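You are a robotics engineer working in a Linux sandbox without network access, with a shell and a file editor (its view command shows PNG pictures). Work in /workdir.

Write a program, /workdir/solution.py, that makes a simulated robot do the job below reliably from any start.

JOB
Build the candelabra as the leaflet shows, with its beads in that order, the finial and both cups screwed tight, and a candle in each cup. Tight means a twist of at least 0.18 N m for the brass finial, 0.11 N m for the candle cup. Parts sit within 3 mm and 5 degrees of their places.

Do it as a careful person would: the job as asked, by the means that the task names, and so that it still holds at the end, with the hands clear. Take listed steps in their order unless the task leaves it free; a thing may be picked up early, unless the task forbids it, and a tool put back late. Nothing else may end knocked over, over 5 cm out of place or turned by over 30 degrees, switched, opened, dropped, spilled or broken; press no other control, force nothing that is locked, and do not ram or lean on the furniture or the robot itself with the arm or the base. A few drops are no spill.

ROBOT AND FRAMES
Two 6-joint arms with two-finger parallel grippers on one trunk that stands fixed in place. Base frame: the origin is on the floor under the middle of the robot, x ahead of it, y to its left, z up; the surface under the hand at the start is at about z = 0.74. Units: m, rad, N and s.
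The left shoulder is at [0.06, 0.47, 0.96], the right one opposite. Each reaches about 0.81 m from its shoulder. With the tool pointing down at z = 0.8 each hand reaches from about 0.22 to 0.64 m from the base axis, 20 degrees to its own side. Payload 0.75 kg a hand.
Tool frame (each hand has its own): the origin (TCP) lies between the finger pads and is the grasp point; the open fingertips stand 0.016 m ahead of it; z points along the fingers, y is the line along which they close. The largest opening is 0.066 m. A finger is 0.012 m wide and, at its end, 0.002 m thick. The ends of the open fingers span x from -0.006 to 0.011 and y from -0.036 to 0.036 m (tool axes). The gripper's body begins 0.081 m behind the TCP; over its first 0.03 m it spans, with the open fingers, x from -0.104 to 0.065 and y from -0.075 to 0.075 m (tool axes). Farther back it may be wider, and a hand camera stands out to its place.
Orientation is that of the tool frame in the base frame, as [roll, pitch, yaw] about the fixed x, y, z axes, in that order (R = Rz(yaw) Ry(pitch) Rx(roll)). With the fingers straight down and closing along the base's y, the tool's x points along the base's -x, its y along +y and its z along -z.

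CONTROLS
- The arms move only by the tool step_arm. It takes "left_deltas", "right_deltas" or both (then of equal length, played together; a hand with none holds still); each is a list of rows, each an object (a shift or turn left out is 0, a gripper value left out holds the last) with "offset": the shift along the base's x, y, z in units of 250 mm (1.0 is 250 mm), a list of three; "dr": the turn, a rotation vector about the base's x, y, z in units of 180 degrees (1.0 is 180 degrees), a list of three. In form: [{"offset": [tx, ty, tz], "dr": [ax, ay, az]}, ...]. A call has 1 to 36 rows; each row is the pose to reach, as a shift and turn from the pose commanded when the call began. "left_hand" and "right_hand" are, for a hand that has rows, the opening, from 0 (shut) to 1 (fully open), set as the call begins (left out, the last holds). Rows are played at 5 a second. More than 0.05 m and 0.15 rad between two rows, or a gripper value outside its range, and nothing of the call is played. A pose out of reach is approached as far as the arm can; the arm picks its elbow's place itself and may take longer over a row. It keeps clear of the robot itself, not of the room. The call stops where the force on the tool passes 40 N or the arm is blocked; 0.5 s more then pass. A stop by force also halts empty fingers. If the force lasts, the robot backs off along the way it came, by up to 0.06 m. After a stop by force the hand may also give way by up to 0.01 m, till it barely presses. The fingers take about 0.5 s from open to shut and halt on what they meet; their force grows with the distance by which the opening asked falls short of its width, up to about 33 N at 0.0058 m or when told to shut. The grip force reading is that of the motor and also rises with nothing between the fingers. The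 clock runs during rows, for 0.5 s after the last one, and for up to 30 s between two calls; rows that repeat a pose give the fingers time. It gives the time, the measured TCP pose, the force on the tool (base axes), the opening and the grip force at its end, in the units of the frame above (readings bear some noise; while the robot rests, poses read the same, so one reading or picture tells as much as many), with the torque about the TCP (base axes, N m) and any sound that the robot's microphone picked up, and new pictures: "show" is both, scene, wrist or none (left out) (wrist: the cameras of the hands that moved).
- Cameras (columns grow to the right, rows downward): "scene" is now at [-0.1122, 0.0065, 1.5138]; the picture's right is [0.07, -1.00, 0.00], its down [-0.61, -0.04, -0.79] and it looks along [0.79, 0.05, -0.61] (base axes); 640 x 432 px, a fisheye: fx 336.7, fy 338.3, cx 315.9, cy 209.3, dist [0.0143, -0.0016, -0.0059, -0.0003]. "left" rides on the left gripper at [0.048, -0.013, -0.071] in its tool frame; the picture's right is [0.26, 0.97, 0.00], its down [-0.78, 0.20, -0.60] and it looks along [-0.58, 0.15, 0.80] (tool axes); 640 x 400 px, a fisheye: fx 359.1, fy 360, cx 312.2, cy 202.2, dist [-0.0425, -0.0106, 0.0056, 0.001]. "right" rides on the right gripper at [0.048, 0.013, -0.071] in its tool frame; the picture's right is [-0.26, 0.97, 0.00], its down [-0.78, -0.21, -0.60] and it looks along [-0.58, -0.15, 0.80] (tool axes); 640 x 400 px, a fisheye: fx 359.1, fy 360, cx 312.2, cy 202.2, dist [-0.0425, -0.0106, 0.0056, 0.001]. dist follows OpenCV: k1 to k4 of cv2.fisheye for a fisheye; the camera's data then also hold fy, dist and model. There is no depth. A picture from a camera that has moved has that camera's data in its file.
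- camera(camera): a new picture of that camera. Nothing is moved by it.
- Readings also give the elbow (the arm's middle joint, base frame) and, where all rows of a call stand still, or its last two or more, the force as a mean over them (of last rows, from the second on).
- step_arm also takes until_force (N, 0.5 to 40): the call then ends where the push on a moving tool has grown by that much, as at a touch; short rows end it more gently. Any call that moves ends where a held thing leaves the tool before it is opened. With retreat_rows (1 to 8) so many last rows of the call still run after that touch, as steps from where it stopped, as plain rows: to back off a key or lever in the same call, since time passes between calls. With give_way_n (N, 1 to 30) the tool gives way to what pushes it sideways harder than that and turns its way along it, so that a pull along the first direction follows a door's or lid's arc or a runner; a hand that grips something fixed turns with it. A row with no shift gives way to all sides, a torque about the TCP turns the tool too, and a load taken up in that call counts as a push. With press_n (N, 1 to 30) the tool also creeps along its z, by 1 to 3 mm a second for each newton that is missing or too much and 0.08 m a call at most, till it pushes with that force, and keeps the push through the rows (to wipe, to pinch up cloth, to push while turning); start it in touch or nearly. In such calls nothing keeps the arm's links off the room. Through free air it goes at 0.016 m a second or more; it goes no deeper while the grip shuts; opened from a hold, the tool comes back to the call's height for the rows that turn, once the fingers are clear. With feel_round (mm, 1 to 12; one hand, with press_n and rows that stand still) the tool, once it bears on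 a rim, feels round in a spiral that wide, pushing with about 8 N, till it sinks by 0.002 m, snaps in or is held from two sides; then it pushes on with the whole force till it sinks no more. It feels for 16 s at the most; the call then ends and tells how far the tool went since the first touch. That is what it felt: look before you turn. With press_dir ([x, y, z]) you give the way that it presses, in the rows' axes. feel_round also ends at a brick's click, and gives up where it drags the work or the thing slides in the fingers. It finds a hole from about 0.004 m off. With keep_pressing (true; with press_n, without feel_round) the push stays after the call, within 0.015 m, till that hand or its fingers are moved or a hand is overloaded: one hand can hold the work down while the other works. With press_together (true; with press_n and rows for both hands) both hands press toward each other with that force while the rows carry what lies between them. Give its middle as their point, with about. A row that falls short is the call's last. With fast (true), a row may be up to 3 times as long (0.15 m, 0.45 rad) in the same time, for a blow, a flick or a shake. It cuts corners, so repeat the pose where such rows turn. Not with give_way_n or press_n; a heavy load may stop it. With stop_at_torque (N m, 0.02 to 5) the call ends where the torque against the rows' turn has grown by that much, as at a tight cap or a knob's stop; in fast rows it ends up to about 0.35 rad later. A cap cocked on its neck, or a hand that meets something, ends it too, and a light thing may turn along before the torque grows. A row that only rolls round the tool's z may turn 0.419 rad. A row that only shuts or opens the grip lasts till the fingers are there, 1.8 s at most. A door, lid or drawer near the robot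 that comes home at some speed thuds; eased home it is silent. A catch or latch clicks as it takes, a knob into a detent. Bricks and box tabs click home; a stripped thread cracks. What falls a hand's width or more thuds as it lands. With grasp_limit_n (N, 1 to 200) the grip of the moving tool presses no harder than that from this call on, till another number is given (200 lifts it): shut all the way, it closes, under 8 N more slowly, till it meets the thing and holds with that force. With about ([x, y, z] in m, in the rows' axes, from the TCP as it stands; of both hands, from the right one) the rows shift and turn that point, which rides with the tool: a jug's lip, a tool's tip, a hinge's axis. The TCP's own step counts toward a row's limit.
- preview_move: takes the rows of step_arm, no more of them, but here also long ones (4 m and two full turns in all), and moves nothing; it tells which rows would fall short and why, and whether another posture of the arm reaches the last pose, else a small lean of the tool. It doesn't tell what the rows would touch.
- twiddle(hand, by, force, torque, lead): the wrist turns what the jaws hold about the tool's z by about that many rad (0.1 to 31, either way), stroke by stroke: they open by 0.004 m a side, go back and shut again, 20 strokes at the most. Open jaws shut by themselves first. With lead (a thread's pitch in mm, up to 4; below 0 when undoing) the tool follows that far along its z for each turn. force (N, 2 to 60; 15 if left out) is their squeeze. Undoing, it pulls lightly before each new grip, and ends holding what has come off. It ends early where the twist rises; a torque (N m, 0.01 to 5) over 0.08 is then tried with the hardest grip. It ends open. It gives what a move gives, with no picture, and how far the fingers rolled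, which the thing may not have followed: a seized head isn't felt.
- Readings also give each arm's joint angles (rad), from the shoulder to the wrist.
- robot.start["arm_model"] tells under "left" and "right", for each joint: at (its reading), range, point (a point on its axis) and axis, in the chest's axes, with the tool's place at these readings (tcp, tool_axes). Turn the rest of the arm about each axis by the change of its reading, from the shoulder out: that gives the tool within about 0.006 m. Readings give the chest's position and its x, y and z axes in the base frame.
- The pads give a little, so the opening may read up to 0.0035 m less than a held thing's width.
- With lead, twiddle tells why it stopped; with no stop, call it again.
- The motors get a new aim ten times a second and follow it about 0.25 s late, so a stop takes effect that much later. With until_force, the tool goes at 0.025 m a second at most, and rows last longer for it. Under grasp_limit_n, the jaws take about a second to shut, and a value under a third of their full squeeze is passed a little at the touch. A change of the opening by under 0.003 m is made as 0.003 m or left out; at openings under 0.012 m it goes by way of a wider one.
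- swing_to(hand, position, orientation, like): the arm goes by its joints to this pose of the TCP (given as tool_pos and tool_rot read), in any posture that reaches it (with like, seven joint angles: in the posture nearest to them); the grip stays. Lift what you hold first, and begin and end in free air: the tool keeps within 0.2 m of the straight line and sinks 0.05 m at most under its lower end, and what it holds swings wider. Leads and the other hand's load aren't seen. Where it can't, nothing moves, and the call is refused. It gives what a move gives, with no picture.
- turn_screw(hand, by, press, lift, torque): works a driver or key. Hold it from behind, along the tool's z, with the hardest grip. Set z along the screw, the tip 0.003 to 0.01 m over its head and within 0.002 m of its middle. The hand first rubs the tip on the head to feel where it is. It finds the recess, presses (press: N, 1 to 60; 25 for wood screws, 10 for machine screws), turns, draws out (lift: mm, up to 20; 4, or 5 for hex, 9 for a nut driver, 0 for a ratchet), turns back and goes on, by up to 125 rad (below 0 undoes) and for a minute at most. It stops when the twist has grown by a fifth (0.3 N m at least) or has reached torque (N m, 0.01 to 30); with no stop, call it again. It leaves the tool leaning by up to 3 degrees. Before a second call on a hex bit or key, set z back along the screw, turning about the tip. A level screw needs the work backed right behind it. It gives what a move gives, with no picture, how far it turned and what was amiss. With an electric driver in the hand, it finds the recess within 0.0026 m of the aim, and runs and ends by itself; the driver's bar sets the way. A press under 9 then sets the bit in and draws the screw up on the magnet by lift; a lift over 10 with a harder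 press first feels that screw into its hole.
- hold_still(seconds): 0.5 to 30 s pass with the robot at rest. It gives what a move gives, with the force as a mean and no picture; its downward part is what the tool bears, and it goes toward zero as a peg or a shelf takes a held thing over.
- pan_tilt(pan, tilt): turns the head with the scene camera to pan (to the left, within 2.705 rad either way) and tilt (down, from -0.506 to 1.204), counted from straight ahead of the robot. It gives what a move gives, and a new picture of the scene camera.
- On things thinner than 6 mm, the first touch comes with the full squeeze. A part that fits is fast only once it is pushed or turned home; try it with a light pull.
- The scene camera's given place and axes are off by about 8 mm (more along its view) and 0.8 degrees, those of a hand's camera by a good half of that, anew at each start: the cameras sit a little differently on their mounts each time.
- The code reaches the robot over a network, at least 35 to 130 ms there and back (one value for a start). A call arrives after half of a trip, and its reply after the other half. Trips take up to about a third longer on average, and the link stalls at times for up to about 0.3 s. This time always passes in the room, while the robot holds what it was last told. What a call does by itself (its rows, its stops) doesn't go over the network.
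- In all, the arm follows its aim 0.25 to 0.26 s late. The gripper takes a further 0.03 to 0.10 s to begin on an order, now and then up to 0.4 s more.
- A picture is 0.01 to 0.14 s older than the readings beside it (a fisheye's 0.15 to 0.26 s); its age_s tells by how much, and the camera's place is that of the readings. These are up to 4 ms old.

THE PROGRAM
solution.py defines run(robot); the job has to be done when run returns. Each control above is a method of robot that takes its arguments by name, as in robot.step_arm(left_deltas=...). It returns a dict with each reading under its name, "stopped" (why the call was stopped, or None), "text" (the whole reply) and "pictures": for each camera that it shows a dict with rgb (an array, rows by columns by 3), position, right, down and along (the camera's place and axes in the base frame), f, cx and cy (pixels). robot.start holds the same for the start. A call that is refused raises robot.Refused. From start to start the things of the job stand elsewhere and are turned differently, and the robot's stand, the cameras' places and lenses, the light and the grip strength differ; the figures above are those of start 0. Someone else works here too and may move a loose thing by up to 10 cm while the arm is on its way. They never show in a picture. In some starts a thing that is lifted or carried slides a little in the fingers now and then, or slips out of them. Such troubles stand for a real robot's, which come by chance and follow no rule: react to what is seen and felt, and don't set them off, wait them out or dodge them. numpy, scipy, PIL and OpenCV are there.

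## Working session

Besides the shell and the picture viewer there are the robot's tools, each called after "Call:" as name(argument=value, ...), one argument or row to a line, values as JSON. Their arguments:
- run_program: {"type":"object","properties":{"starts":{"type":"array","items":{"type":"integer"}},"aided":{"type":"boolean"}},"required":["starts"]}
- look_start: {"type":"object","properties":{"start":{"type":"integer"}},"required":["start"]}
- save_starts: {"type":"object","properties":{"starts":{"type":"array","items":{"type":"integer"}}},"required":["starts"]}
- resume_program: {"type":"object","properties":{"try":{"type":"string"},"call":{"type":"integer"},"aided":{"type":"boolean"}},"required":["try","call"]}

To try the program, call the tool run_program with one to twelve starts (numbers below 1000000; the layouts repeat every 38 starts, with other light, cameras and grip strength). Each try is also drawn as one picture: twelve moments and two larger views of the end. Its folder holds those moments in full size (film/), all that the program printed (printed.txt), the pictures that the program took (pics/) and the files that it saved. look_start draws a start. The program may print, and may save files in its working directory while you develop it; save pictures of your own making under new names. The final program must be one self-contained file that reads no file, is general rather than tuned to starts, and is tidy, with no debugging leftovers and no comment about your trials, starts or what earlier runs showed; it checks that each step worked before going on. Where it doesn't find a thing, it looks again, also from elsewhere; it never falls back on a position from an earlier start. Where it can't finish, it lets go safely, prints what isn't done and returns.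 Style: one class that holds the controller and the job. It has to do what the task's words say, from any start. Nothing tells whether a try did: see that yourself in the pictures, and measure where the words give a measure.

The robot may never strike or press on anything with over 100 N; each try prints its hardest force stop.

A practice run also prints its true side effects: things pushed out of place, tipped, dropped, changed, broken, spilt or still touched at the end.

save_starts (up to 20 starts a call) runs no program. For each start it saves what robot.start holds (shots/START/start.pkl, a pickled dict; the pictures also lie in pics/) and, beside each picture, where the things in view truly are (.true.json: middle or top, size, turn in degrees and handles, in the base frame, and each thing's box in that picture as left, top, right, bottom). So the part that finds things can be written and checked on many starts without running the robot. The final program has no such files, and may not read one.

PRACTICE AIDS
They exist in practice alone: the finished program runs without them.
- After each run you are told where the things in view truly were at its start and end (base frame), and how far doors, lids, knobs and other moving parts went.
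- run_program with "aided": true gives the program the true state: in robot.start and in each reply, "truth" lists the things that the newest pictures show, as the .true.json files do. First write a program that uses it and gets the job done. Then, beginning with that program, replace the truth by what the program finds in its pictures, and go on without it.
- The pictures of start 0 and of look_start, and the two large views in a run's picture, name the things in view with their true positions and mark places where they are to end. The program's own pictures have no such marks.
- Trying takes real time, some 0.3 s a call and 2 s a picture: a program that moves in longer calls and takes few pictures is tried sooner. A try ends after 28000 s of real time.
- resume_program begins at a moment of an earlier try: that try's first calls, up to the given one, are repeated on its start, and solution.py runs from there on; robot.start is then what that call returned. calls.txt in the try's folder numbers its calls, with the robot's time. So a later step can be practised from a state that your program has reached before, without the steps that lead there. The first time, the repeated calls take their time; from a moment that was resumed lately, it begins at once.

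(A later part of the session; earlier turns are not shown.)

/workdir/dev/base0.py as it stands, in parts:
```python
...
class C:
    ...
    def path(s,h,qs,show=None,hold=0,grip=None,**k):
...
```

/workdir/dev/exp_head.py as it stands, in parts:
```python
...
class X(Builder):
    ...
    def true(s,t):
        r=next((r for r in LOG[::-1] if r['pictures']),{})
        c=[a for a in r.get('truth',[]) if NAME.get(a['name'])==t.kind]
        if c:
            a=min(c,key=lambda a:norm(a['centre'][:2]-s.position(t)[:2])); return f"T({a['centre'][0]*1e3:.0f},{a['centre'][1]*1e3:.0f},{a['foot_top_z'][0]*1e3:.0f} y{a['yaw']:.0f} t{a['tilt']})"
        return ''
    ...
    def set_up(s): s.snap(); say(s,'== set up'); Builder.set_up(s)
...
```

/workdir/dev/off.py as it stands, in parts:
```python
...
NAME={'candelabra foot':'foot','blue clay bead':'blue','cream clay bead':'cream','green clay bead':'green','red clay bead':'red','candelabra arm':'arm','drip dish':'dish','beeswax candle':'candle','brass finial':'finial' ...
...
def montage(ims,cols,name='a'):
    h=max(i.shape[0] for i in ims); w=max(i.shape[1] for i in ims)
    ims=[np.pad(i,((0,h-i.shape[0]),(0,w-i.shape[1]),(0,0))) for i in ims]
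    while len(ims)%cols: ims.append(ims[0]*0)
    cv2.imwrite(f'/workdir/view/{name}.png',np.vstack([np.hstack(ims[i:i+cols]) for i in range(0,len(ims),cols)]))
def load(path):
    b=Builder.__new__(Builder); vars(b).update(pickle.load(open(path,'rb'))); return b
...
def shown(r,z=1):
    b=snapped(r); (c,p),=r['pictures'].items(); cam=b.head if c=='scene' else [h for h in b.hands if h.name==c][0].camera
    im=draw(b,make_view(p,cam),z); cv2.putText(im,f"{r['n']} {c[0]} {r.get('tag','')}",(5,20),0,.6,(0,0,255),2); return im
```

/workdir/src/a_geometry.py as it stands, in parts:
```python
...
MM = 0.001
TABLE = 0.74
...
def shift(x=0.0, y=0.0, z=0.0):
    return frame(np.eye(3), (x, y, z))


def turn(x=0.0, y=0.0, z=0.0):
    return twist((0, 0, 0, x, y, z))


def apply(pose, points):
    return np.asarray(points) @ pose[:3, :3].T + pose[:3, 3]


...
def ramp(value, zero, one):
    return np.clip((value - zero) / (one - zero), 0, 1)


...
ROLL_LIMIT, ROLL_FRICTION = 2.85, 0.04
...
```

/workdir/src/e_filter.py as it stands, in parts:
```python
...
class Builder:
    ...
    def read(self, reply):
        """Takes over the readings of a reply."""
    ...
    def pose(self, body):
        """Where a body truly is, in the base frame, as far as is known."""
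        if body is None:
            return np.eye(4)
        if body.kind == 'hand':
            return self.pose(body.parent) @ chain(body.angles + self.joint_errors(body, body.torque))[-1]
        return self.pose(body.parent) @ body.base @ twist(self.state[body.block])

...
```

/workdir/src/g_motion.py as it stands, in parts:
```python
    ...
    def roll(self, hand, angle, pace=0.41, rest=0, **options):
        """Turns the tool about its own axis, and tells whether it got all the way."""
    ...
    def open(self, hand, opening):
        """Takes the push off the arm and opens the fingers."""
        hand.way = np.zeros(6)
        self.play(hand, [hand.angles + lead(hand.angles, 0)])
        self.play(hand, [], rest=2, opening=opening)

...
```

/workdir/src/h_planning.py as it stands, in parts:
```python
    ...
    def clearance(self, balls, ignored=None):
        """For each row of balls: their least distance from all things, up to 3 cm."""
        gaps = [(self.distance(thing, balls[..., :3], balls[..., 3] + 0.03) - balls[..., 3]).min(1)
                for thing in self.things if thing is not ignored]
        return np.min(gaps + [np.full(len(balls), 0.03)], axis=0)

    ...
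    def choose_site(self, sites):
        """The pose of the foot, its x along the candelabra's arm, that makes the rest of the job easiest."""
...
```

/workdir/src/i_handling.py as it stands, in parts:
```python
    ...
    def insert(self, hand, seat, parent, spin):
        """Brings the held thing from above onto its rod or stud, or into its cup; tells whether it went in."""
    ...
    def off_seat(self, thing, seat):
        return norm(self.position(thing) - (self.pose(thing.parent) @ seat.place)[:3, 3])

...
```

Call:
run_program(
  starts=[13,0],
  aided=true,
)

```text
start 13: the program ran to its end; ended at 1154 s after 968 calls; force stops 0; side effects: none; picture: runs/025_start13/film.png
truly, at the start (base frame, m): candelabra foot middle [0.421, 0.073, 0.818], turned -54.0 degrees; blue clay bead middle [0.259, 0.467, 0.755], turned -84.0 degrees; cream clay bead middle [0.311, 0.224, 0.748], turned -178.0 degrees; green clay bead middle [0.494, 0.215, 0.759], turned -60.0 degrees; candelabra arm middle [0.378, 0.439, 0.75], turned -101.0 degrees; red clay bead middle [0.505, 0.315, 0.752], turned -90.0 degrees; drip dish middle [0.273, -0.118, 0.746], turned 121.0 degrees; beeswax candle middle [0.462, -0.193, 0.795], turned -104.0 degrees; drip dish middle [0.272, -0.028, 0.746], turned 177.0 degrees; beeswax candle middle [0.445, -0.261, 0.795], turned -104.0 degrees; brass finial middle [0.497, -0.064, 0.756], turned 116.0 degrees; candle cup middle [0.272, 0.12, 0.757], turned -49.0 degrees; candle cup middle [0.336, -0.24, 0.757], turned -8.0 degrees; candle block middle [0.454, -0.227, 0.753], turned -104.0 degrees; arm rest middle [0.404, 0.318, 0.747], turned -92.0 degrees; leaflet middle [0.678, 0.01, 0.873], turned -102.0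 degrees
truly, at the end (base frame, m): candelabra foot middle [0.367, 0.107, 0.818], turned -28.0 degrees; blue clay bead middle [0.366, 0.107, 0.783], turned -100.0 degrees; cream clay bead middle [0.366, 0.106, 0.806], turned 168.0 degrees; green clay bead middle [0.367, 0.106, 0.833], turned -86.0 degrees; candelabra arm middle [0.366, 0.106, 0.862], turned -176.0 degrees; red clay bead middle [0.367, 0.107, 0.872], turned -136.0 degrees; drip dish middle [0.45, 0.112, 0.866], turned 161.0 degrees; beeswax candle middle [0.281, 0.1, 0.928], turned -136.0 degrees; drip dish middle [0.282, 0.1, 0.866], turned -160.0 degrees; beeswax candle middle [0.451, 0.113, 0.928], turned -56.0 degrees; brass finial middle [0.367, 0.107, 0.899], turned 11.0 degrees; candle cup middle [0.281, 0.1, 0.881], turned -132.0 degrees; candle cup middle [0.451, 0.113, 0.881], turned 14.0 degrees; arm rest middle [0.404, 0.318, 0.747], turned -92.0 degrees

start 0: the program ran to its end; ended at 909 s after 696 calls; force stops 0; side effects: candle dish0 broken; picture: runs/025_start0/film.png
truly, at the start (base frame, m): candelabra foot middle [0.581, -0.116, 0.818], turned 168.0 degrees; blue clay bead middle [0.353, -0.04, 0.755], turned 140.0 degrees; cream clay bead middle [0.446, 0.027, 0.748], turned -23.0 degrees; green clay bead middle [0.36, 0.04, 0.759], turned -32.0 degrees; candelabra arm middle [0.406, 0.195, 0.75], turned 101.0 degrees; red clay bead middle [0.331, 0.194, 0.752], turned -98.0 degrees; drip dish middle [0.373, -0.124, 0.746], turned -89.0 degrees; beeswax candle middle [0.57, -0.271, 0.795], turned -85.0 degrees; drip dish middle [0.457, -0.271, 0.746], turned -138.0 degrees; beeswax candle middle [0.576, -0.34, 0.795], turned -85.0 degrees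; brass finial middle [0.564, 0.336, 0.756], turned -47.0 degrees; candle cup middle [0.45, -0.046, 0.757], turned -59.0 degrees; candle cup middle [0.486, -0.361, 0.757], turned -138.0 degrees; candle block middle [0.573, -0.305, 0.753], turned -85.0 degrees; arm rest middle [0.595, 0.19, 0.747], turned -90.0 degrees
truly, at the end (base frame, m): candelabra foot middle [0.331, -0.164, 0.818], turned 115.0 degrees; blue clay bead middle [0.332, -0.164, 0.783], turned 76.0 degrees; cream clay bead middle [0.331, -0.164, 0.806], turned -83.0 degrees; green clay bead middle [0.332, -0.163, 0.833], turned -79.0 degrees; candelabra arm middle [0.332, -0.163, 0.862], turned -140.0 degrees; red clay bead middle [0.332, -0.164, 0.872], turned 178.0 degrees; drip dish middle [11.455, 2.8, -59.996], turned -72.0 degrees; beeswax candle middle [0.57, -0.271, 0.795], turned -85.0 degrees; drip dish middle [0.457, -0.271, 0.746], turned -138.0 degrees; beeswax candle middle [0.576, -0.34, 0.795], turned -85.0 degrees; brass finial middle [0.331, -0.164, 0.899], turned 21.0 degrees; candle cup middle [0.45, -0.046, 0.757], turned -59.0 degrees; candle cup middle [0.486, -0.361, 0.757], turned -138.0 degrees
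   ~~~~~~~~~~~~^^^^^^^^^
  File "solution.py", line 1338, in fill
    self.locate([self.foot] + loose)
    ~~~~~~~~~~~^^^^^^^^^^^^^^^^^^^^^
  File "solution.py", line 802, in locate
    raise RuntimeError(f'the {NAMES[thing.kind]} is nowhere to be seen')
RuntimeError: the dish is nowhere to be seen
```

```bash
cd /workdir; cat runs/025_start13/steps.txt | cut -c1-220
```

```text
  31 SURVEY None 70s missing [] []
  31 == set up
  50 slid [421.1  72.  740. ] [365. 105. 740.] 10 [365.4  99.5 740. ] 0.79 T(366,100,740 y-23 t0)
  50 == blue t=102 real=105 cpu=19
  68 pick blue left -0.25 [259.1 468.3 740. ] calls 18 gap 52.8 found 0.85 [ 2.5 -0.   9.7] [17.   0.1] roll -0.04
 105   in [ -0.5   0.4 -99. ] of 99.0 calls 28 F 0.7 found 0.82 0.93 0.95 [ 2.6 -0.2  9.5] [17.1  0.6]
 109 mounted blue found 0.87 [-0.7 -0.1  0.3] T(366,100,768 y-94 t0) 
 109 == cream t=160 real=165 cpu=21
 130 pick cream left 0.0 [310.4 223.8 740. ] calls 21 gap 42.6 found 0.85 [ 3.2  0.1 12. ] [0.5 0.5] roll -0.01
 165   in [ -0.6   0.7 -94.1] of 94.0 calls 27 F 2.1 found 0.88 0.8 None [ 3.   0.2 12.4] [1.  0.4]
 169 mounted cream found 0.94 [-0.2 -0.7  1. ] T(366,99,798 y174 t0) 
 169 == green t=217 real=223 cpu=22
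 183 pick green left 0.0 [493.  214.6 740. ] calls 14 gap 38.4 found 0.58 [ 2.9 -0.1  9.3] [1.7 0.1] roll -0.01
 219   in [  0.3   0.1 -82.2] of 85.0 calls 28 F 6.5 found 0.62 0.98 None [ 3.2 -0.2  9. ] [1.8 0.1]
 223 mounted green found 0.96 [-0.  -0.8  1.2] T(367,99,814 y-80 t0) 
 223 == arm t=269 real=280 cpu=23
 238 pick cup left 0.0 [270.7 119.9 740. ] calls 15 gap 28.8 found 0.89 [-0.8  0.1  8.6] [0.6 0.1] roll 0.01
 250 put cup [309.2 209.8 740. ]
 266 pick arm left 0.0 [377.7 439.  739.7] calls 16 gap 29.4 found 0.89 [ 2.3  0.1 13.1] [-0.1  1.5] roll -1.51
 300   in [  0.1  -0.  -46.3] of 47.0 calls 24 F 7.2 found 0.92 0.85 0.92 [ 2.3  0.1 13.6] [0.1 2.4]
 304 mounted arm found 0.97 [ 0.4 -0.3 -0.1] T(366,99,852 y-169 t0) 
 304 == red t=353 real=374 cpu=26
 320 pick red left 0.0 [504.5 313.6 740. ] calls 16 gap 32.3 found 0.75 [ 2.5 -0.1  9.6] [2.2 0.5] roll -0.1
 347   in [  0.2   0.1 -36.1] of 39.0 calls 20 F 7.4 found 0.68 1.0 0.8 [ 2.5 -0.2  9.6] [2.7 1.2]
 351 mounted red found 0.78 [-0.  -0.5  0.4] T(367,99,860 y-129 t0) 
 351 == finial t=400 real=434 cpu=27
 366 pick finial left 0.65 [495.6 -66.2 740. ] calls 15 gap 25.0 found 0.75 [1.5 0.1 8.6] [-37.4   0.5] roll -0.14
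 380 put finial [520.9 208.6 740. ]
 395 pick finial left 0.0 [520.9 208.6 740. ] calls 15 gap 24.6 found 0.84 [-0.9  0.4  8.5] [ 1.6 -0.4] roll -0.1
 411   in [ 0.1  0.1 -4.4] of 15.0 calls 8 F 6.8 found 0.74 0.99 0.8 [-0.9  0.4  8.4] [ 1.5 -0.6]
 418   regrip  153.0/4/1.0 152.1/4/0.9 150.7/5/1.0 149.1/4/0.9 147.8/7/0.9 146.4/9/0.9 145.2/5/1.0 144.5/16/0.8 T(366,103,884 y24 t0)T(366,103,740 y-27 t0)
 498   tight 0.21 10 17 20 25 26 23 26 grip 22.1
 500 mounted finial found 0.8 [-0.1  0.1  0.4] T(368,103,884 y8 t0) T(368,103,740 y-30 t0)
 500 == dish t=598 real=729 cpu=32
 516 pick dish left 0.0 [269.4 -29.8 740. ] calls 16 gap 54.4 found 0.91 [2.  0.1 7.8] [ 0.8 -0.3] roll 0.09
 551   in [  0.6  -0.1 -14.3] of 15.0 calls 26 F 7.4 found 0.92 0.96 None [2.  0.1 7.8] [ 0.8 -0.3]
 555 mounted dish found 1.0 [ 0.3  0.1 -1.1] T(283,100,860 y-164 t0) 
 555 == dish t=650 real=801 cpu=34
 569 pick dish left 0.35 [ 270.5 -119.2  740. ] calls 14 gap 54.7 found 0.77 [ 2.5  0.6 10.2] [-19.8   0.3] roll 0.36
 595   in [ -0.2  -0.9 -12.7] of 15.0 calls 18 F 6.7 found 0.69 None 0.93 [ 2.5  0.5 10.1] [-19.9   0.3]
 599 mounted dish found 0.97 [-0.3 -0.   1.1] T(452,103,860 y158 t0) 
 599 == cup t=694 real=856 cpu=35
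 616 pick cup left 0.0 [309.4 209.3 740. ] calls 17 gap 29.1 found 0.77 [0.1 0.1 8.9] [0.2 0.4] roll -1.43
 642   in [-1.1 -0.7 -6.6] of 12.0 calls 17 F 6.4 found 0.82 0.98 None [0.2 0.1 8.8] [0.3 0.3]
 648   regrip  128.4/3/0.6 127.7/10/0.7 127.0/3/0.6 126.0/3/0.6 124.2/5/0.7 T(281,103,864 y-135 t0)T(367,104,740 y-32 t0)
 686   tight 0.18 26 19 21 grip 21.3
 688 mounted cup found 0.74 [-0.3  0.2 -0.8] T(281,103,864 y-136 t0) T(367,104,740 y-32 t0)
 688 == cup t=813 real=1064 cpu=42
 710 pick cup right 0.0 [ 332.6 -241.2  740. ] calls 22 gap 29.1 found 0.87 [-0.2 -0.1  8.1] [ 0.6 -0.5] roll -0.13
 723 put cup [279.9 -29.3 740. ]
 739 pick cup left 0.0 [279.9 -29.3 740. ] calls 16 gap 28.8 found 0.88 [-0.1  0.1  7.3] [ 1.9 -0.1] roll -0.03
 771   in [ 0.5 -0.1 -3.6] of 12.0 calls 17 F 7.2 found 0.81 1.0 None [-0.1  0.   7.3] [ 1.9 -0.1]
 777   regrip  127.7/3/0.7 127.5/4/0.7 126.5/3/0.7 125.6/3/0.7 124.6/18/0.6 T(451,112,864 y14 t0)T(367,107,740 y-28 t0)
 823   tight 0.15 17 14 18 26 grip 22.5
 825 mounted cup found 0.73 [-0.2 -0.1  1. ] T(451,112,864 y14 t0) T(367,107,740 y-28 t0)
 825 == candle t=984 real=1320 cpu=47
 845 pick candle right 0.5 [ 459.5 -195.1  746.1] calls 20 gap 19.8 found 0.84 [ 2.1 -0.1  7. ] [-28.4   0.7] roll -1.71
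 881   in [  0.3   2.3 -19.8] of 21.0 calls 27 F 7.5 found 0.8 None 0.92 [ 1.8 -0.1  7.1] [-28.6   0.6]
 885 mounted candle found 0.96 [-0.5  0.4 -1. ] T(281,101,879 y-136 t0) 
 885 == candle t=1056 real=1419 cpu=58
 901 pick candle right 0.0 [ 442.1 -263.   746.1] calls 16 gap 19.8 found 0.79 [ 2.  -0.1  5.8] [ 1.1 -0.7] roll -0.01
 913 put candle [341.2 -29.  740. ]
 929 pick candle left 0.2 [341.2 -29.  740. ] calls 16 gap 19.8 found 0.88 [1.6 0.2 5.5] [-10.9   0.2] roll 0.08
 963   in [  1.1   0.2 -18.8] of 21.0 calls 22 F 7.4 found 0.75 None None [1.5 0.2 5.7] [-11.1   0.3]
 967 mounted candle found 0.84 [ 0.  -0.   0.1] T(451,113,879 y-56 t0) 
 968 END real=1529 cpu=65
```

```bash
cd /workdir; cat runs/025_start0/steps.txt | cut -c1-220 | head -70
```

```text
  31 SURVEY None 74s missing [] []
  31 == set up
  46 pick dish right 0.0 [ 369.  -127.8  740. ] calls 15 gap 54.4 found 0.92 [1.6 0.  8.6] [ 1.1 -0.1] roll 0.03
  58   # ['heard: crash, thud'] ['put_down', 'let_go', 'open']
  59 put dish [280.9  31.4 740. ]
  89 slid [ 578.1 -121.5  740. ] [ 335. -165.  740.] 100 [ 338.7 -163.1  740. ] 1.0 T(343,-159,740 y164 t0)
  89 == blue t=147 real=154 cpu=27
 104 pick blue right 0.0 [349.  -43.6 740. ] calls 15 gap 51.8 found 0.88 [ 2.8 -0.   9.9] [ 1.6 -0.5] roll -0.05
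 140   in [ -0.1  -0.8 -98.8] of 98.0 calls 27 F 5.9 found 0.89 0.69 None [3.1 0.1 9.4] [ 2.  -0.5]
 144 mounted blue found 0.93 [-0.5 -0.4 -0.1] T(343,-160,768 y125 t0) 
 144 == cream t=197 real=207 cpu=28
 161 pick cream right 0.35 [443.1  21.9 740. ] calls 17 gap 42.2 found 0.9 [ 0.7 -0.3 11.5] [-20.7   0.1] roll -0.19
 210   in [ -0.7  -0.4 -99.5] of 99.0 calls 40 F 5.8 found 0.97 0.86 None [ 0.5 -0.3 11.8] [-20.6   0.5]
 214 mounted cream found 1.0 [-0.2 -0.2 -0.6] T(341,-161,798 y-34 t0) 
 214 == green t=260 real=274 cpu=29
 230 pick green right 0.2 [357.2  36.3 740. ] calls 16 gap 38.1 found 0.76 [1.1 0.  5.4] [-9.8  0.4] roll 0.35
 264   in [  0.4   0.4 -81.5] of 85.0 calls 26 F 11.4 found 0.81 0.94 None [1.4 0.2 5.1] [-9.5  0.4]
 268 mounted green found 0.91 [-0.   0.2 -0.2] T(342,-160,814 y-30 t0) 
 268 == arm t=310 real=330 cpu=31
 283 pick arm left 0.0 [404.2 190.9 739.9] calls 15 gap 29.4 found 0.95 [ 2.1  0.1 13.4] [ 1.6 -1.2] roll 0.71
 300 put arm [431.3  58.9 740. ]
 318 pick arm right 0.5 [431.3  58.9 740. ] calls 18 gap 29.1 found 0.96 [ 2.3 -0.2 14.5] [-27.2   0.5] roll 0.73
 353   in [ -0.2   0.8 -45.9] of 47.0 calls 26 F 11.1 found 0.86 0.81 0.86 [ 1.9 -0.4 15.1] [-27.3   0.6]
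 357 mounted arm found 0.45 [ 0.1 -0.1 -0.1] T(341,-162,852 y-89 t0) 
 357 == red t=408 real=445 cpu=34
 373 pick red left 0.0 [329.6 190.4 740. ] calls 16 gap 32.0 found 0.8 [ 1.8 -0.  10.2] [2.5 1.1] roll -0.12
 385 put red [341.2  89.4 740. ]
 400 pick red right 0.35 [341.2  89.4 740. ] calls 15 gap 32.0 found 0.77 [ 2.3  0.  10.7] [-17.4   0.5] roll -0.01
 439   in [  1.    0.6 -35.9] of 39.0 calls 32 F 12.1 found 0.73 None 0.95 [ 2.4  0.1 10.5] [-17.1   0.5]
 443 mounted red found 0.67 [-0.  -0.4  0.6] T(342,-161,860 y-132 t0) 
 443 == finial t=503 real=554 cpu=39
 461 pick finial left 0.65 [565.6 331.3 740. ] calls 18 gap 25.0 found 0.78 [-0.1  0.   9.7] [-37.6  -0.3] roll 2.01
 473 put finial [491.3 -89.9 740. ]
 492 pick finial right 0.0 [491.3 -89.9 740. ] calls 19 gap 25.0 found 0.82 [-0.6 -0.3  8.3] [ 0.4 -0.5] roll 1.02
 514   in [ 0.1  0.2 -3.6] of 15.0 calls 13 F 6.7 found 0.84 0.86 0.9 [-0.5 -0.3  8.1] [ 0.3 -0.4]
 523   regrip  153.4/6/0.9 153.0/5/0.9 152.0/3/0.8 150.7/6/0.8 149.6/3/0.7 148.0/4/0.8 146.5/5/0.8 145.0/4/0.7 T(331,-164,884 y32 t0)T(331,-164,740 y115 t0)
 581   tight 0.22 20 25 22 26 29 grip 33.1
 583 mounted finial found 0.9 [-0.3 -0.2  0.8] T(331,-164,884 y21 t0) T(331,-164,740 y115 t0)
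 583 == dish t=699 real=832 cpu=48
 615 SURVEY dish 43s missing ['dish'] []
 615 PICKFAIL dish right 0.0 [280.9  31.4 740. ] calls 32 gap 65.6 found 0.04 False roll 0.05
 642 SURVEY None 45s missing ['dish'] []
 669 SURVEY None 40s missing ['dish'] []
 696 SURVEY None 40s missing ['dish'] []
 696 Traceback (most recent call last):
  File "solution.py", line 1428, in run
    try: job(s,robot)
         ~~~^^^^^^^^^
  File "solution.py", line 1432, in job
    def job(s,robot): s.build()
                      ~~~~~~~^^
  File "solution.py", line 1363, in build
    filled = self.fill([seat for seat in self.open_seats if seat.kind == self.open_seats[0].kind])
  File "solution.py", line 1400, in fill
    s.snap(); say(s,'==',seats[0].kind,f"t={s.reply['time_s']:.0f} real={time.time()-T0:.0f} cpu={time.process_time():.0f}"); return Builder.fill(s,seats)
                                                                                                                                     ~~~~~~~~~~~~^^^^^^^^^
  File "solution.py", line 1338, in fill
    self.locate([self.foot] + loose)
    ~~~~~~~~~~~^^^^^^^^^^^^^^^^^^^^^
  File "solution.py", line 802, in locate
    raise RuntimeError(f'the {NAMES[thing.kind]} is nowhere to be seen')
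RuntimeError: the dish is nowhere to be seen

 696 END real=1006 cpu=59
```

```bash
cd /workdir; export OMP_NUM_THREADS=1; sed -i "s/{r.get('tag','')}/{r.get('tag',[''])[-4:-3]}/" dev/off.py; python - <<'E'
exec(open('/workdir/dev/off.py').read())
L=pickle.load(open('runs/025_start0/log.pkl','rb'))
ims=[r['pictures']['scene']['rgb'][...,::-1] for r in L[1:40] if 'scene' in r['pictures']]+[shown(r) for r in L if 'snap' in r and 46<r['n']<60]
montage(ims,2)
E
```

```text
(no output)
```

View /workdir/view/a.png

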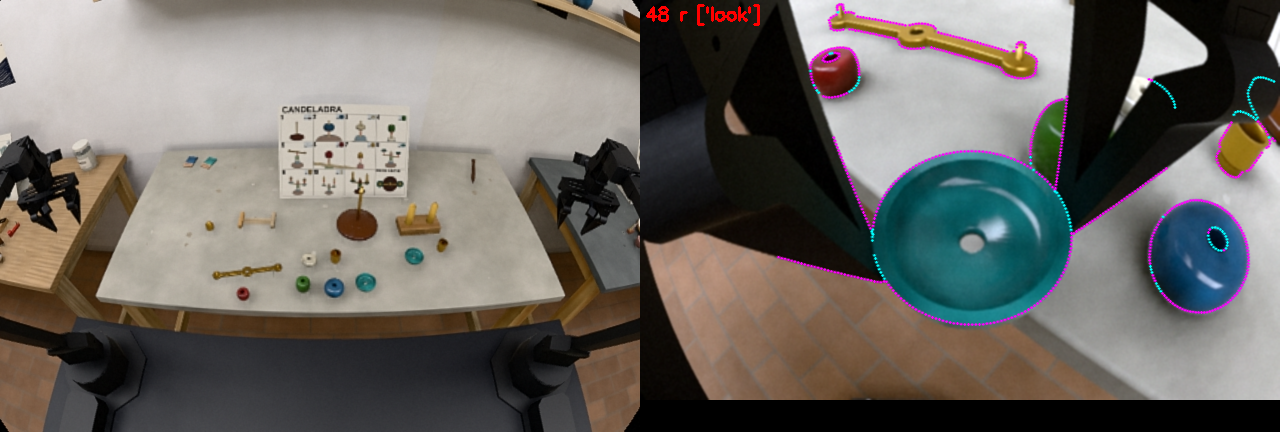

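```bash
cd /workdir; export OMP_NUM_THREADS=1; python - <<'E'
exec(open('/workdir/dev/off.py').read())
np.set_printoptions(precision=2)
L=pickle.load(open('runs/025_start0/log.pkl','rb'))
for r in L[552:584]:
    c,k=r['call']; T={a['name']:a for a in r.get('truth',[])} if r['pictures'] else {}
    print(r['n'],round(r['time_s'],1),r['tag'][-3:],len(k.get('right_deltas',[])),round(r['right_joint angles'][-1],2),r['right_wrist_force'],r['right_torque'],r['stopped'],[(T[n]['centre'][:2],T[n]['yaw']) for n in('candelabra foot','brass finial') if n in T])
E
```

```text
552 654.9 ['regrip', 'shut', 'play'] 3 -2.85 [0.2, 1.3, -0.5] [0.1, 0.06, -0.06] None []
553 659.0 ['mount', 'screw', 'roll'] 14 2.83 [-0.1, 0.2, 0.2] [0.06, 0.05, 0.03] None []
554 659.8 ['screw', 'open', 'play'] 1 2.84 [-0.3, 0.2, 0.2] [0.08, -0.27, -0.06] None []
555 660.8 ['screw', 'open', 'play'] 2 2.83 [0.0, 0.0, -0.9] [0.06, -0.07, -0.03] None []
556 664.3 ['regrip', 'regrip', 'roll'] 14 -2.85 [1.5, 2.6, 0.2] [-0.05, 0.05, -0.01] None []
557 665.0 ['photograph', 'photograph', 'play'] 1 -2.85 [1.2, 2.5, -0.1] [-0.05, 0.05, 0.02] None [([0.332, -0.164], 124.0), ([0.332, -0.164], 87.0)]
558 666.1 ['guide', 'nudge', 'play'] 1 -2.85 [4.2, 4.8, -0.7] [-0.15, 0.06, 0.03] None []
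559 667.4 ['regrip', 'shut', 'play'] 3 -2.85 [3.6, 4.0, 3.0] [-0.1, 0.24, 0.0] None []
560 673.2 ['mount', 'screw', 'roll'] 14 2.84 [0.7, 0.8, -0.3] [0.12, 0.06, 0.04] None []
561 674.0 ['screw', 'open', 'play'] 1 2.84 [0.8, 2.4, -0.5] [0.09, 0.07, -0.02] None []
562 675.1 ['screw', 'open', 'play'] 2 2.84 [0.5, 1.6, -0.4] [0.05, -0.04, -0.04] None []
563 678.6 ['regrip', 'regrip', 'roll'] 14 -2.85 [2.3, 2.2, -0.9] [-0.03, 0.04, -0.03] None []
564 679.4 ['photograph', 'photograph', 'play'] 1 -2.85 [0.9, 0.0, -0.9] [0.12, -0.07, -0.05] None [([0.332, -0.165], 124.0), ([0.332, -0.165], 124.0)]
565 680.4 ['guide', 'nudge', 'play'] 1 -2.85 [1.7, 0.8, -1.5] [0.07, -0.04, 0.01] None []
566 681.1 ['guide', 'nudge', 'play'] 1 -2.85 [3.2, 2.4, 0.0] [0.05, 0.01, 0.03] None []
567 682.5 ['regrip', 'shut', 'play'] 3 -2.85 [2.8, 2.2, 0.4] [-0.04, 0.1, 0.02] None []
568 684.7 ['mount', 'screw', 'roll'] 14 -1.22 [1.3, 0.7, 1.2] [-0.1, -0.09, -0.14] stopped in row 5 (right hand): the torque grew by the amount asked; the commanded pose is now the measured one []
569 685.4 ['screw', 'open', 'play'] 1 -1.23 [-0.1, 0.4, 1.4] [-0.06, 0.0, -0.07] None []
570 686.6 ['screw', 'open', 'play'] 2 -1.24 [-1.2, -0.7, -0.8] [0.08, -0.1, 0.01] None []
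571 687.8 ['regrip', 'regrip', 'roll'] 3 -0.04 [1.0, 0.9, -0.4] [0.05, 0.02, -0.04] None []
572 688.5 ['photograph', 'photograph', 'play'] 1 -0.03 [0.3, 0.6, 0.0] [0.09, -0.09, 0.03] None [([0.331, -0.164], 115.0), ([0.331, -0.164], 32.0)]
573 689.6 ['guide', 'nudge', 'play'] 1 -0.03 [2.4, 2.8, 0.8] [0.0, 0.02, 0.02] None []
574 690.9 ['regrip', 'shut', 'play'] 3 -0.03 [3.3, 3.2, 3.1] [-0.13, 0.22, -0.01] None []
575 691.7 ['tighten', 'tighten', 'roll'] 1 0.02 [0.6, 1.1, -0.2] [-0.02, -0.2, 0.2] None []
576 692.6 ['tighten', 'tighten', 'roll'] 1 0.09 [1.8, 1.8, 1.4] [-0.1, 0.07, 0.25] None []
577 693.3 ['tighten', 'tighten', 'roll'] 1 0.16 [0.9, 1.5, 0.3] [-0.03, -0.15, 0.22] None []
578 694.1 ['tighten', 'tighten', 'roll'] 1 0.23 [0.9, 0.8, 0.9] [0.03, -0.1, 0.26] None []
579 694.9 ['tighten', 'tighten', 'roll'] 1 0.29 [1.3, 0.6, -0.1] [0.05, -0.08, 0.29] None []
580 695.6 ['tighten', 'open', 'play'] 1 0.29 [0.6, 1.4, 5.5] [-0.31, 0.03, -0.2] None []
581 696.8 ['tighten', 'open', 'play'] 2 0.27 [1.2, 2.7, 1.2] [-0.11, 0.06, 0.01] None []
582 698.4 ['move', 'follow', 'play'] 5 0.25 [0.3, 1.1, -3.1] [0.05, -0.07, 0.0] None []
583 699.1 ['photograph', 'photograph', 'play'] 1 0.25 [1.3, 1.0, -4.5] [0.1, -0.13, 0.0] None [([0.331, -0.164], 115.0), ([0.331, -0.164], 21.0)]
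```

```bash
cd /workdir; export OMP_NUM_THREADS=1; cat > dev/foot.py <<'E'
exec(open('/workdir/dev/off.py').read())
L=pickle.load(open(glob.glob(f'/workdir/runs/{sys.argv[1]}/log.pkl')[0],'rb')); last=None
for r in L:
    T={a['name']:a for a in r.get('truth',[])} if r['pictures'] else {}
    f=T.get('candelabra foot')
    if f:
        k=(round(f['centre'][0]*1e3),round(f['centre'][1]*1e3),int(f['yaw']))
        if last is None or np.abs(np.subtract(k,last)).max()>1: print(r['n'],r['tag'][-7:-5],k,T.get('candelabra arm',{}).get('yaw'),end='; '); last=k
E
python dev/foot.py 025_start0; python - <<'E'
exec(open('/workdir/dev/off.py').read())
np.set_printoptions(precision=2)
L=pickle.load(open('runs/025_start0/log.pkl','rb'))
print()
for r in L[510:530]:
    c,k=r['call']; T={a['name']:a for a in r.get('truth',[])} if r['pictures'] else {}
    print(r['n'],round(r['time_s'],1),r['tag'][-3:-1],len(k.get('right_deltas',[])),round(r['right_joint angles'][-1],2),r['right_tool_pos'],r['right_wrist_force'],r['right_torque'][2],bool(r['stopped']),[(T[n]['centre'],T[n]['yaw']) for n in('candelabra foot','brass finial') if n in T])
E
```

```text
0 [] (581, -116, 168) 101.0; 89 ['slide', 'slide'] (343, -159, 164) 101.0; 214 ['mount', 'mount'] (341, -161, 164) 101.0; 536 ['regrip', 'regrip'] (338, -160, 148) -106.0; 542 ['regrip', 'regrip'] (335, -162, 143) -111.0; 551 ['regrip', 'regrip'] (334, -164, 140) -114.0; 557 ['regrip', 'regrip'] (332, -164, 124) -130.0; 572 ['regrip', 'regrip'] (331, -164, 115) -139.0; 
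510 588.0 ['guide', 'nudge'] 1 0.06 [0.3399, -0.1597, 0.9163] [-2.3, -2.7, 0.1] -0.01 False []
511 588.8 ['guide', 'nudge'] 1 0.06 [0.3403, -0.1593, 0.9159] [-1.5, -1.7, 1.1] 0.0 False []
512 589.6 ['guide', 'nudge'] 1 0.06 [0.3409, -0.1587, 0.9152] [1.9, 0.4, 1.3] 0.0 False []
513 590.3 ['guide', 'nudge'] 1 0.06 [0.3401, -0.1595, 0.9132] [2.5, 1.6, 1.4] 0.02 False []
514 591.1 ['guide', 'nudge'] 1 0.06 [0.3399, -0.1593, 0.9122] [2.3, 1.8, 6.7] -0.02 False []
515 594.3 ['mount', 'screw'] 7 2.84 [0.3398, -0.1593, 0.9118] [1.5, 0.7, 8.0] 0.02 False []
516 595.0 ['let_go', 'open'] 1 2.84 [0.3398, -0.1593, 0.9119] [-1.3, 1.1, -2.4] -0.03 False []
517 596.2 ['let_go', 'open'] 2 2.84 [0.3401, -0.1602, 0.9119] [-0.8, -0.5, -1.6] 0.02 False []
518 599.6 ['regrip', 'regrip'] 14 -2.84 [0.3407, -0.1598, 0.9123] [2.4, 2.6, -0.4] 0.03 False []
519 600.3 ['photograph', 'photograph'] 1 -2.85 [0.3407, -0.1599, 0.9124] [-0.3, -0.1, -1.1] -0.04 False [([0.341, -0.161, 0.818], 164.0), ([0.341, -0.161, 0.908], -85.0)]
520 601.3 ['guide', 'nudge'] 1 -2.85 [0.3406, -0.1598, 0.9125] [0.9, 0.3, -1.2] -0.04 False []
521 602.1 ['guide', 'nudge'] 1 -2.85 [0.3406, -0.1598, 0.9126] [1.0, -0.5, -0.4] -0.03 False []
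522 602.9 ['guide', 'nudge'] 1 -2.85 [0.3401, -0.1592, 0.9127] [2.4, 3.0, -0.8] -0.02 False []
523 604.2 ['regrip', 'shut'] 3 -2.85 [0.3399, -0.1591, 0.9127] [3.3, 2.3, -0.4] 0.01 False []
524 607.6 ['mount', 'screw'] 14 2.83 [0.3389, -0.1594, 0.9116] [2.1, 2.7, 0.2] 0.03 False []
525 608.4 ['screw', 'open'] 1 2.83 [0.339, -0.1594, 0.9116] [-1.8, 0.8, 0.0] -0.04 False []
526 609.5 ['screw', 'open'] 2 2.83 [0.3394, -0.16, 0.9117] [-0.6, -1.3, -1.3] -0.04 False []
527 612.9 ['regrip', 'regrip'] 14 -2.84 [0.3397, -0.1602, 0.9119] [1.4, 1.9, -0.6] 0.02 False []
528 613.7 ['photograph', 'photograph'] 1 -2.85 [0.3398, -0.1602, 0.912] [0.9, 2.0, 0.5] 0.01 False [([0.34, -0.161, 0.818], 163.0), ([0.34, -0.161, 0.906], -51.0)]
529 614.9 ['guide', 'nudge'] 1 -2.85 [0.3398, -0.1601, 0.912] [0.0, -0.4, -0.9] -0.02 False []
```

```bash
cd /workdir; export OMP_NUM_THREADS=1 OPENBLAS_NUM_THREADS=1; cat > dev/ed.py <<'E'
import glob
def sub(old,new):
    hits=[f for f in glob.glob('/workdir/src/*.py') if old in open(f).read()]
    assert len(hits)==1 and open(hits[0]).read().count(old)==1,(hits,old)
    t=open(hits[0]).read(); open(hits[0],'w').write(t.replace(old,new))
E
python - <<'E'
import sys; sys.path.insert(0,'dev'); from ed import sub
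sub('''        spots = np.array([shift(x, y, TABLE) for x in np.arange(0.28, 0.56, 0.03) for y in np.arange(-0.42, 0.43, 0.03)])
''','''        headings = np.arange(4 if thing is self.arm else 1) * np.pi / 4
        spots = np.array([shift(x, y, TABLE) @ turn(z=heading) for heading in headings
                          for x in np.arange(0.25, 0.6, 0.03) for y in np.arange(-0.42, 0.43, 0.03)])
''')
sub('''        return spots[(self.clearance(balls, thing) > 0.022) & (apart > 0.115)]
''','''        return spots[(self.clearance(balls, thing) > 0.022) & (apart > 0.115) & (self.inland(balls).min(1) > 0.02)]
''')
sub('''    def free_spots(self''','''    def inland(self, points):
        """How far each point is inside the area that the things stood on, which is surely table."""
        return -(points[..., :2] @ self.table[:, :2].T + self.table[:, 2]).max(-1)

    def free_spots(self''')
sub('''        cost += 0.5 * (slide > 0.005) + 4 * slide + 20 * ramp(span[..., 0].min(-1), 0.28, 0.24)
''','''        cost += 0.5 * (slide > 0.005) + 8 * slide + 20 * ramp(span[..., 0].min(-1), 0.26, 0.2) ** 2
''')
sub('''        site, yaw = np.unravel''','''        # Screwing the finial on may turn the whole candelabra clockwise.
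        cost = sum(np.roll(cost, steps, axis=1) for steps in range(5))
        site, yaw = np.unravel''')
sub('''            site = self.choose_site(np.vstack([start[:2], grid]))''','''            site = self.choose_site(np.vstack([start[:2], grid[self.inland(grid) > 0.06]]))''')
sub('''                onward += 2.5 + norm(''','''                onward += (6 if thing.kind == 'candle' else 2.5) + norm(''')
sub('''        self.set_up()
        while''','''        outlines = [apply(self.pose(thing), piece.points) for thing in self.things for piece in thing.pieces]
        self.table = ConvexHull(np.vstack(outlines)[:, :2]).equations
        self.set_up()
        while''')
sub("self.reply, self.surveys, self.reserved = None, 0, np.zeros((0, 2))","self.reply, self.table, self.surveys, self.reserved = None, None, 0, np.zeros((0, 2))")
sub('''            free = self.roll(hand, ROLL_LIMIT - hand.command[5], stop_at_torque=0.07) if free else self.roll(hand, -2)
''','''            pace = 0.16 if self.off_seat(thing, seat) < 3 * MM else 0.41
            free = self.roll(hand, ROLL_LIMIT - hand.command[5], pace, stop_at_torque=0.07) if free else self.roll(hand, -2)
''')
E
(python dev/plan.py $(seq 0 2 37) > /tmp/p0 2>&1 &  python dev/plan.py $(seq 1 2 37) > /tmp/p1 2>&1; wait); cat /tmp/p0 /tmp/p1 | sort -n | sed -E 's/>\(([^)]*)\)/>/g; s/\[[0-9.]*\]//g' | cut -c1-200
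```

```text
      ~~~~^^^^^^^^^^^
    k=NAME[a['name']]; P=shift(*a['centre'][:2],a['foot_top_z'])@turn(z=np.radians(a['yaw']))@shift(0,-.0965*(k=='leaflet'))
  File "/workdir/dev/plan.py", line 20, in <module>
0 25s blue:l0.2> dish:l0.5> cup:l0.5> cream:l0.2> SLIDE0.19> finial:l0> finial:l0> finial:l0> finial:l0> finial:l0> finial:l0> finial:l0> finial:l0> finial:l0> finial:l0> FAIL the finial does not go o
KeyError: 'modelling stick'
Traceback (most recent call last):
1 14s finial:r0> SLIDE0.10> arm:l0.2 cup:r0.5>
2 20s SLIDE0.09> red:l0> dish:r0> cup:r0.5> candle:r0>
3 10s finial:l0> cream:l0> SLIDE0.18> cup:r0>
4 20s dish:l0.2> SLIDE0.17> finial:l0> cup:r0.5> cup:r0.5> candle:r0>
5 17s green:r0.35> SLIDE0.13> finial:l0> cup:l0.65> candle:r0.2>
6 9s cup:r0> SLIDE0.12> cup:r0.5>
8 28s SLIDE0.10> finial:r0.5> dish:r0> cup:l0.2> cup:l0.5> candle:r0>
10 7s arm:l0.5 finial:r0.65> cup:l0.8>
12 40s red:l0> finial:l-0.25> SLIDE0.22> cup:l0> dish:r0> cup:r0> candle:r0>
14 50s finial:l0> dish:r0> dish:r0.5 cup:l0.2> candle:r0.65 candle:r0>
16 29s SLIDE0.12> cup:l0.2> dish:r0> cup:l0.35> candle:r0>
18 16s finial:r0> SLIDE0.19> red:r0>
20 15s dish:l0> SLIDE0.10> dish:r0.2> cup:l0.5> candle:l0.65
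22 12s SLIDE0.08> cup:l0> cup:l0> candle:l0.65
24 7s dish:r0.2> SLIDE0.10> finial:r0.35>
26 7s blue:l0> dish:r0> cup:l0.2> finial:l0.2> SLIDE0.17> arm:l0
28 22s dish:l0> SLIDE0.14> finial:l0.8> cup:r0.65> cup:l0.5> candle:r0.2>
30 12s blue:l0> cup:l0> SLIDE0.17> cup:r0.2> candle:r0>
32 19s dish:l0> SLIDE0.20> arm:l-0.25 cup:r0.8> candle:r0.2>
34 21s dish:l0.35> SLIDE0.08> finial:l0.2> dish:r0.5> cup:r0.8> cup:r0.8> FAIL the candle is out of reach
36 38s red:l0> dish:r0.2> cup:l0> SLIDE0.22> dish:r0> cup:r0.35> candle:r0>
```

```bash
cd /workdir; export OMP_NUM_THREADS=1 OPENBLAS_NUM_THREADS=1; python - <<'E'
import json,glob,pickle
exec(open('/workdir/dev/off.py').read())
S=set()
for f in glob.glob('shots/*/pics/*.true.json'):
    for a in json.load(open(f))['things']:
        if a['name'] not in NAME and a['name'] not in('leaflet','arm rest'): S.add((f.split('/')[1],a['name'],tuple(a['centre']),tuple(a['size'])))
for f in glob.glob('runs/0[02][157]_*/log.pkl'):
    for r in pickle.load(open(f,'rb')):
        for a in r.get('truth',[]):
            if a['name'] not in NAME and a['name'] not in('leaflet','arm rest'): S.add((f.split('/')[1],a['name'],tuple(a['centre']),tuple(a['size'])))
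for s in sorted(S): print(s)
for a in json.load(open('shots/34/pics/000_scene.true.json'))['things']: print(a['name'],a['centre'][:2],end=' ')
E
```

```text
('005_start2', 'test tile', (0.79, 0.47, 0.744), (0.04, 0.06, 0.009))
('005_start2', 'test tile', (0.8, 0.55, 0.744), (0.04, 0.06, 0.009))
('007_start13', 'test tile', (0.79, 0.52, 0.744), (0.04, 0.06, 0.009))
('007_start20', 'test tile', (0.79, 0.57, 0.744), (0.04, 0.06, 0.009))
('007_start26', 'test tile', (0.79, 0.47, 0.744), (0.04, 0.06, 0.009))
('007_start26', 'test tile', (0.8, 0.55, 0.744), (0.04, 0.06, 0.009))
('007_start3', 'test tile', (0.79, 0.52, 0.744), (0.04, 0.06, 0.009))
('007_start3', 'test tile', (0.8, 0.6, 0.744), (0.04, 0.06, 0.009))
('021_start14', 'modelling stick', (0.758, -0.399, 0.744), (0.017, 0.165, 0.009))
('021_start14', 'test tile', (0.79, 0.62, 0.744), (0.04, 0.06, 0.009))
('021_start21', 'modelling stick', (0.708, -0.549, 0.744), (0.017, 0.165, 0.009))
('021_start21', 'test tile', (0.74, 0.47, 0.744), (0.04, 0.06, 0.009))
('021_start21', 'test tile', (0.75, 0.55, 0.744), (0.04, 0.06, 0.009))
('021_start34', 'modelling stick', (0.858, -0.449, 0.744), (0.017, 0.165, 0.009))
('025_start0', 'test tile', (0.89, 0.42, 0.744), (0.04, 0.06, 0.009))
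('025_start0', 'test tile', (0.9, 0.5, 0.744), (0.04, 0.06, 0.009))
('025_start13', 'modelling stick', (0.758, -0.499, 0.744), (0.017, 0.165, 0.009))
('025_start13', 'test tile', (0.79, 0.52, 0.744), (0.04, 0.06, 0.009))
('025_start13', 'test tile', (0.8, 0.6, 0.744), (0.04, 0.06, 0.009))
('7', 'modelling stick', (0.758, -0.449, 0.744), (0.017, 0.165, 0.009))
candelabra foot [0.47, 0.158] blue clay bead [0.418, 0.015] cream clay bead [0.433, 0.356] green clay bead [0.506, 0.358] candelabra arm [0.656, 0.44] red clay bead [0.325, 0.364] drip dish [0.347, 0.137] beeswax candle [0.663, -0.046] drip dish [0.578, -0.046] beeswax candle [0.662, -0.116] brass finial [0.618, 0.232] candle cup [0.525, -0.118] candle cup [0.67, -0.234] arm rest [0.6, 0.377] candle block [0.663, -0.081] 
```

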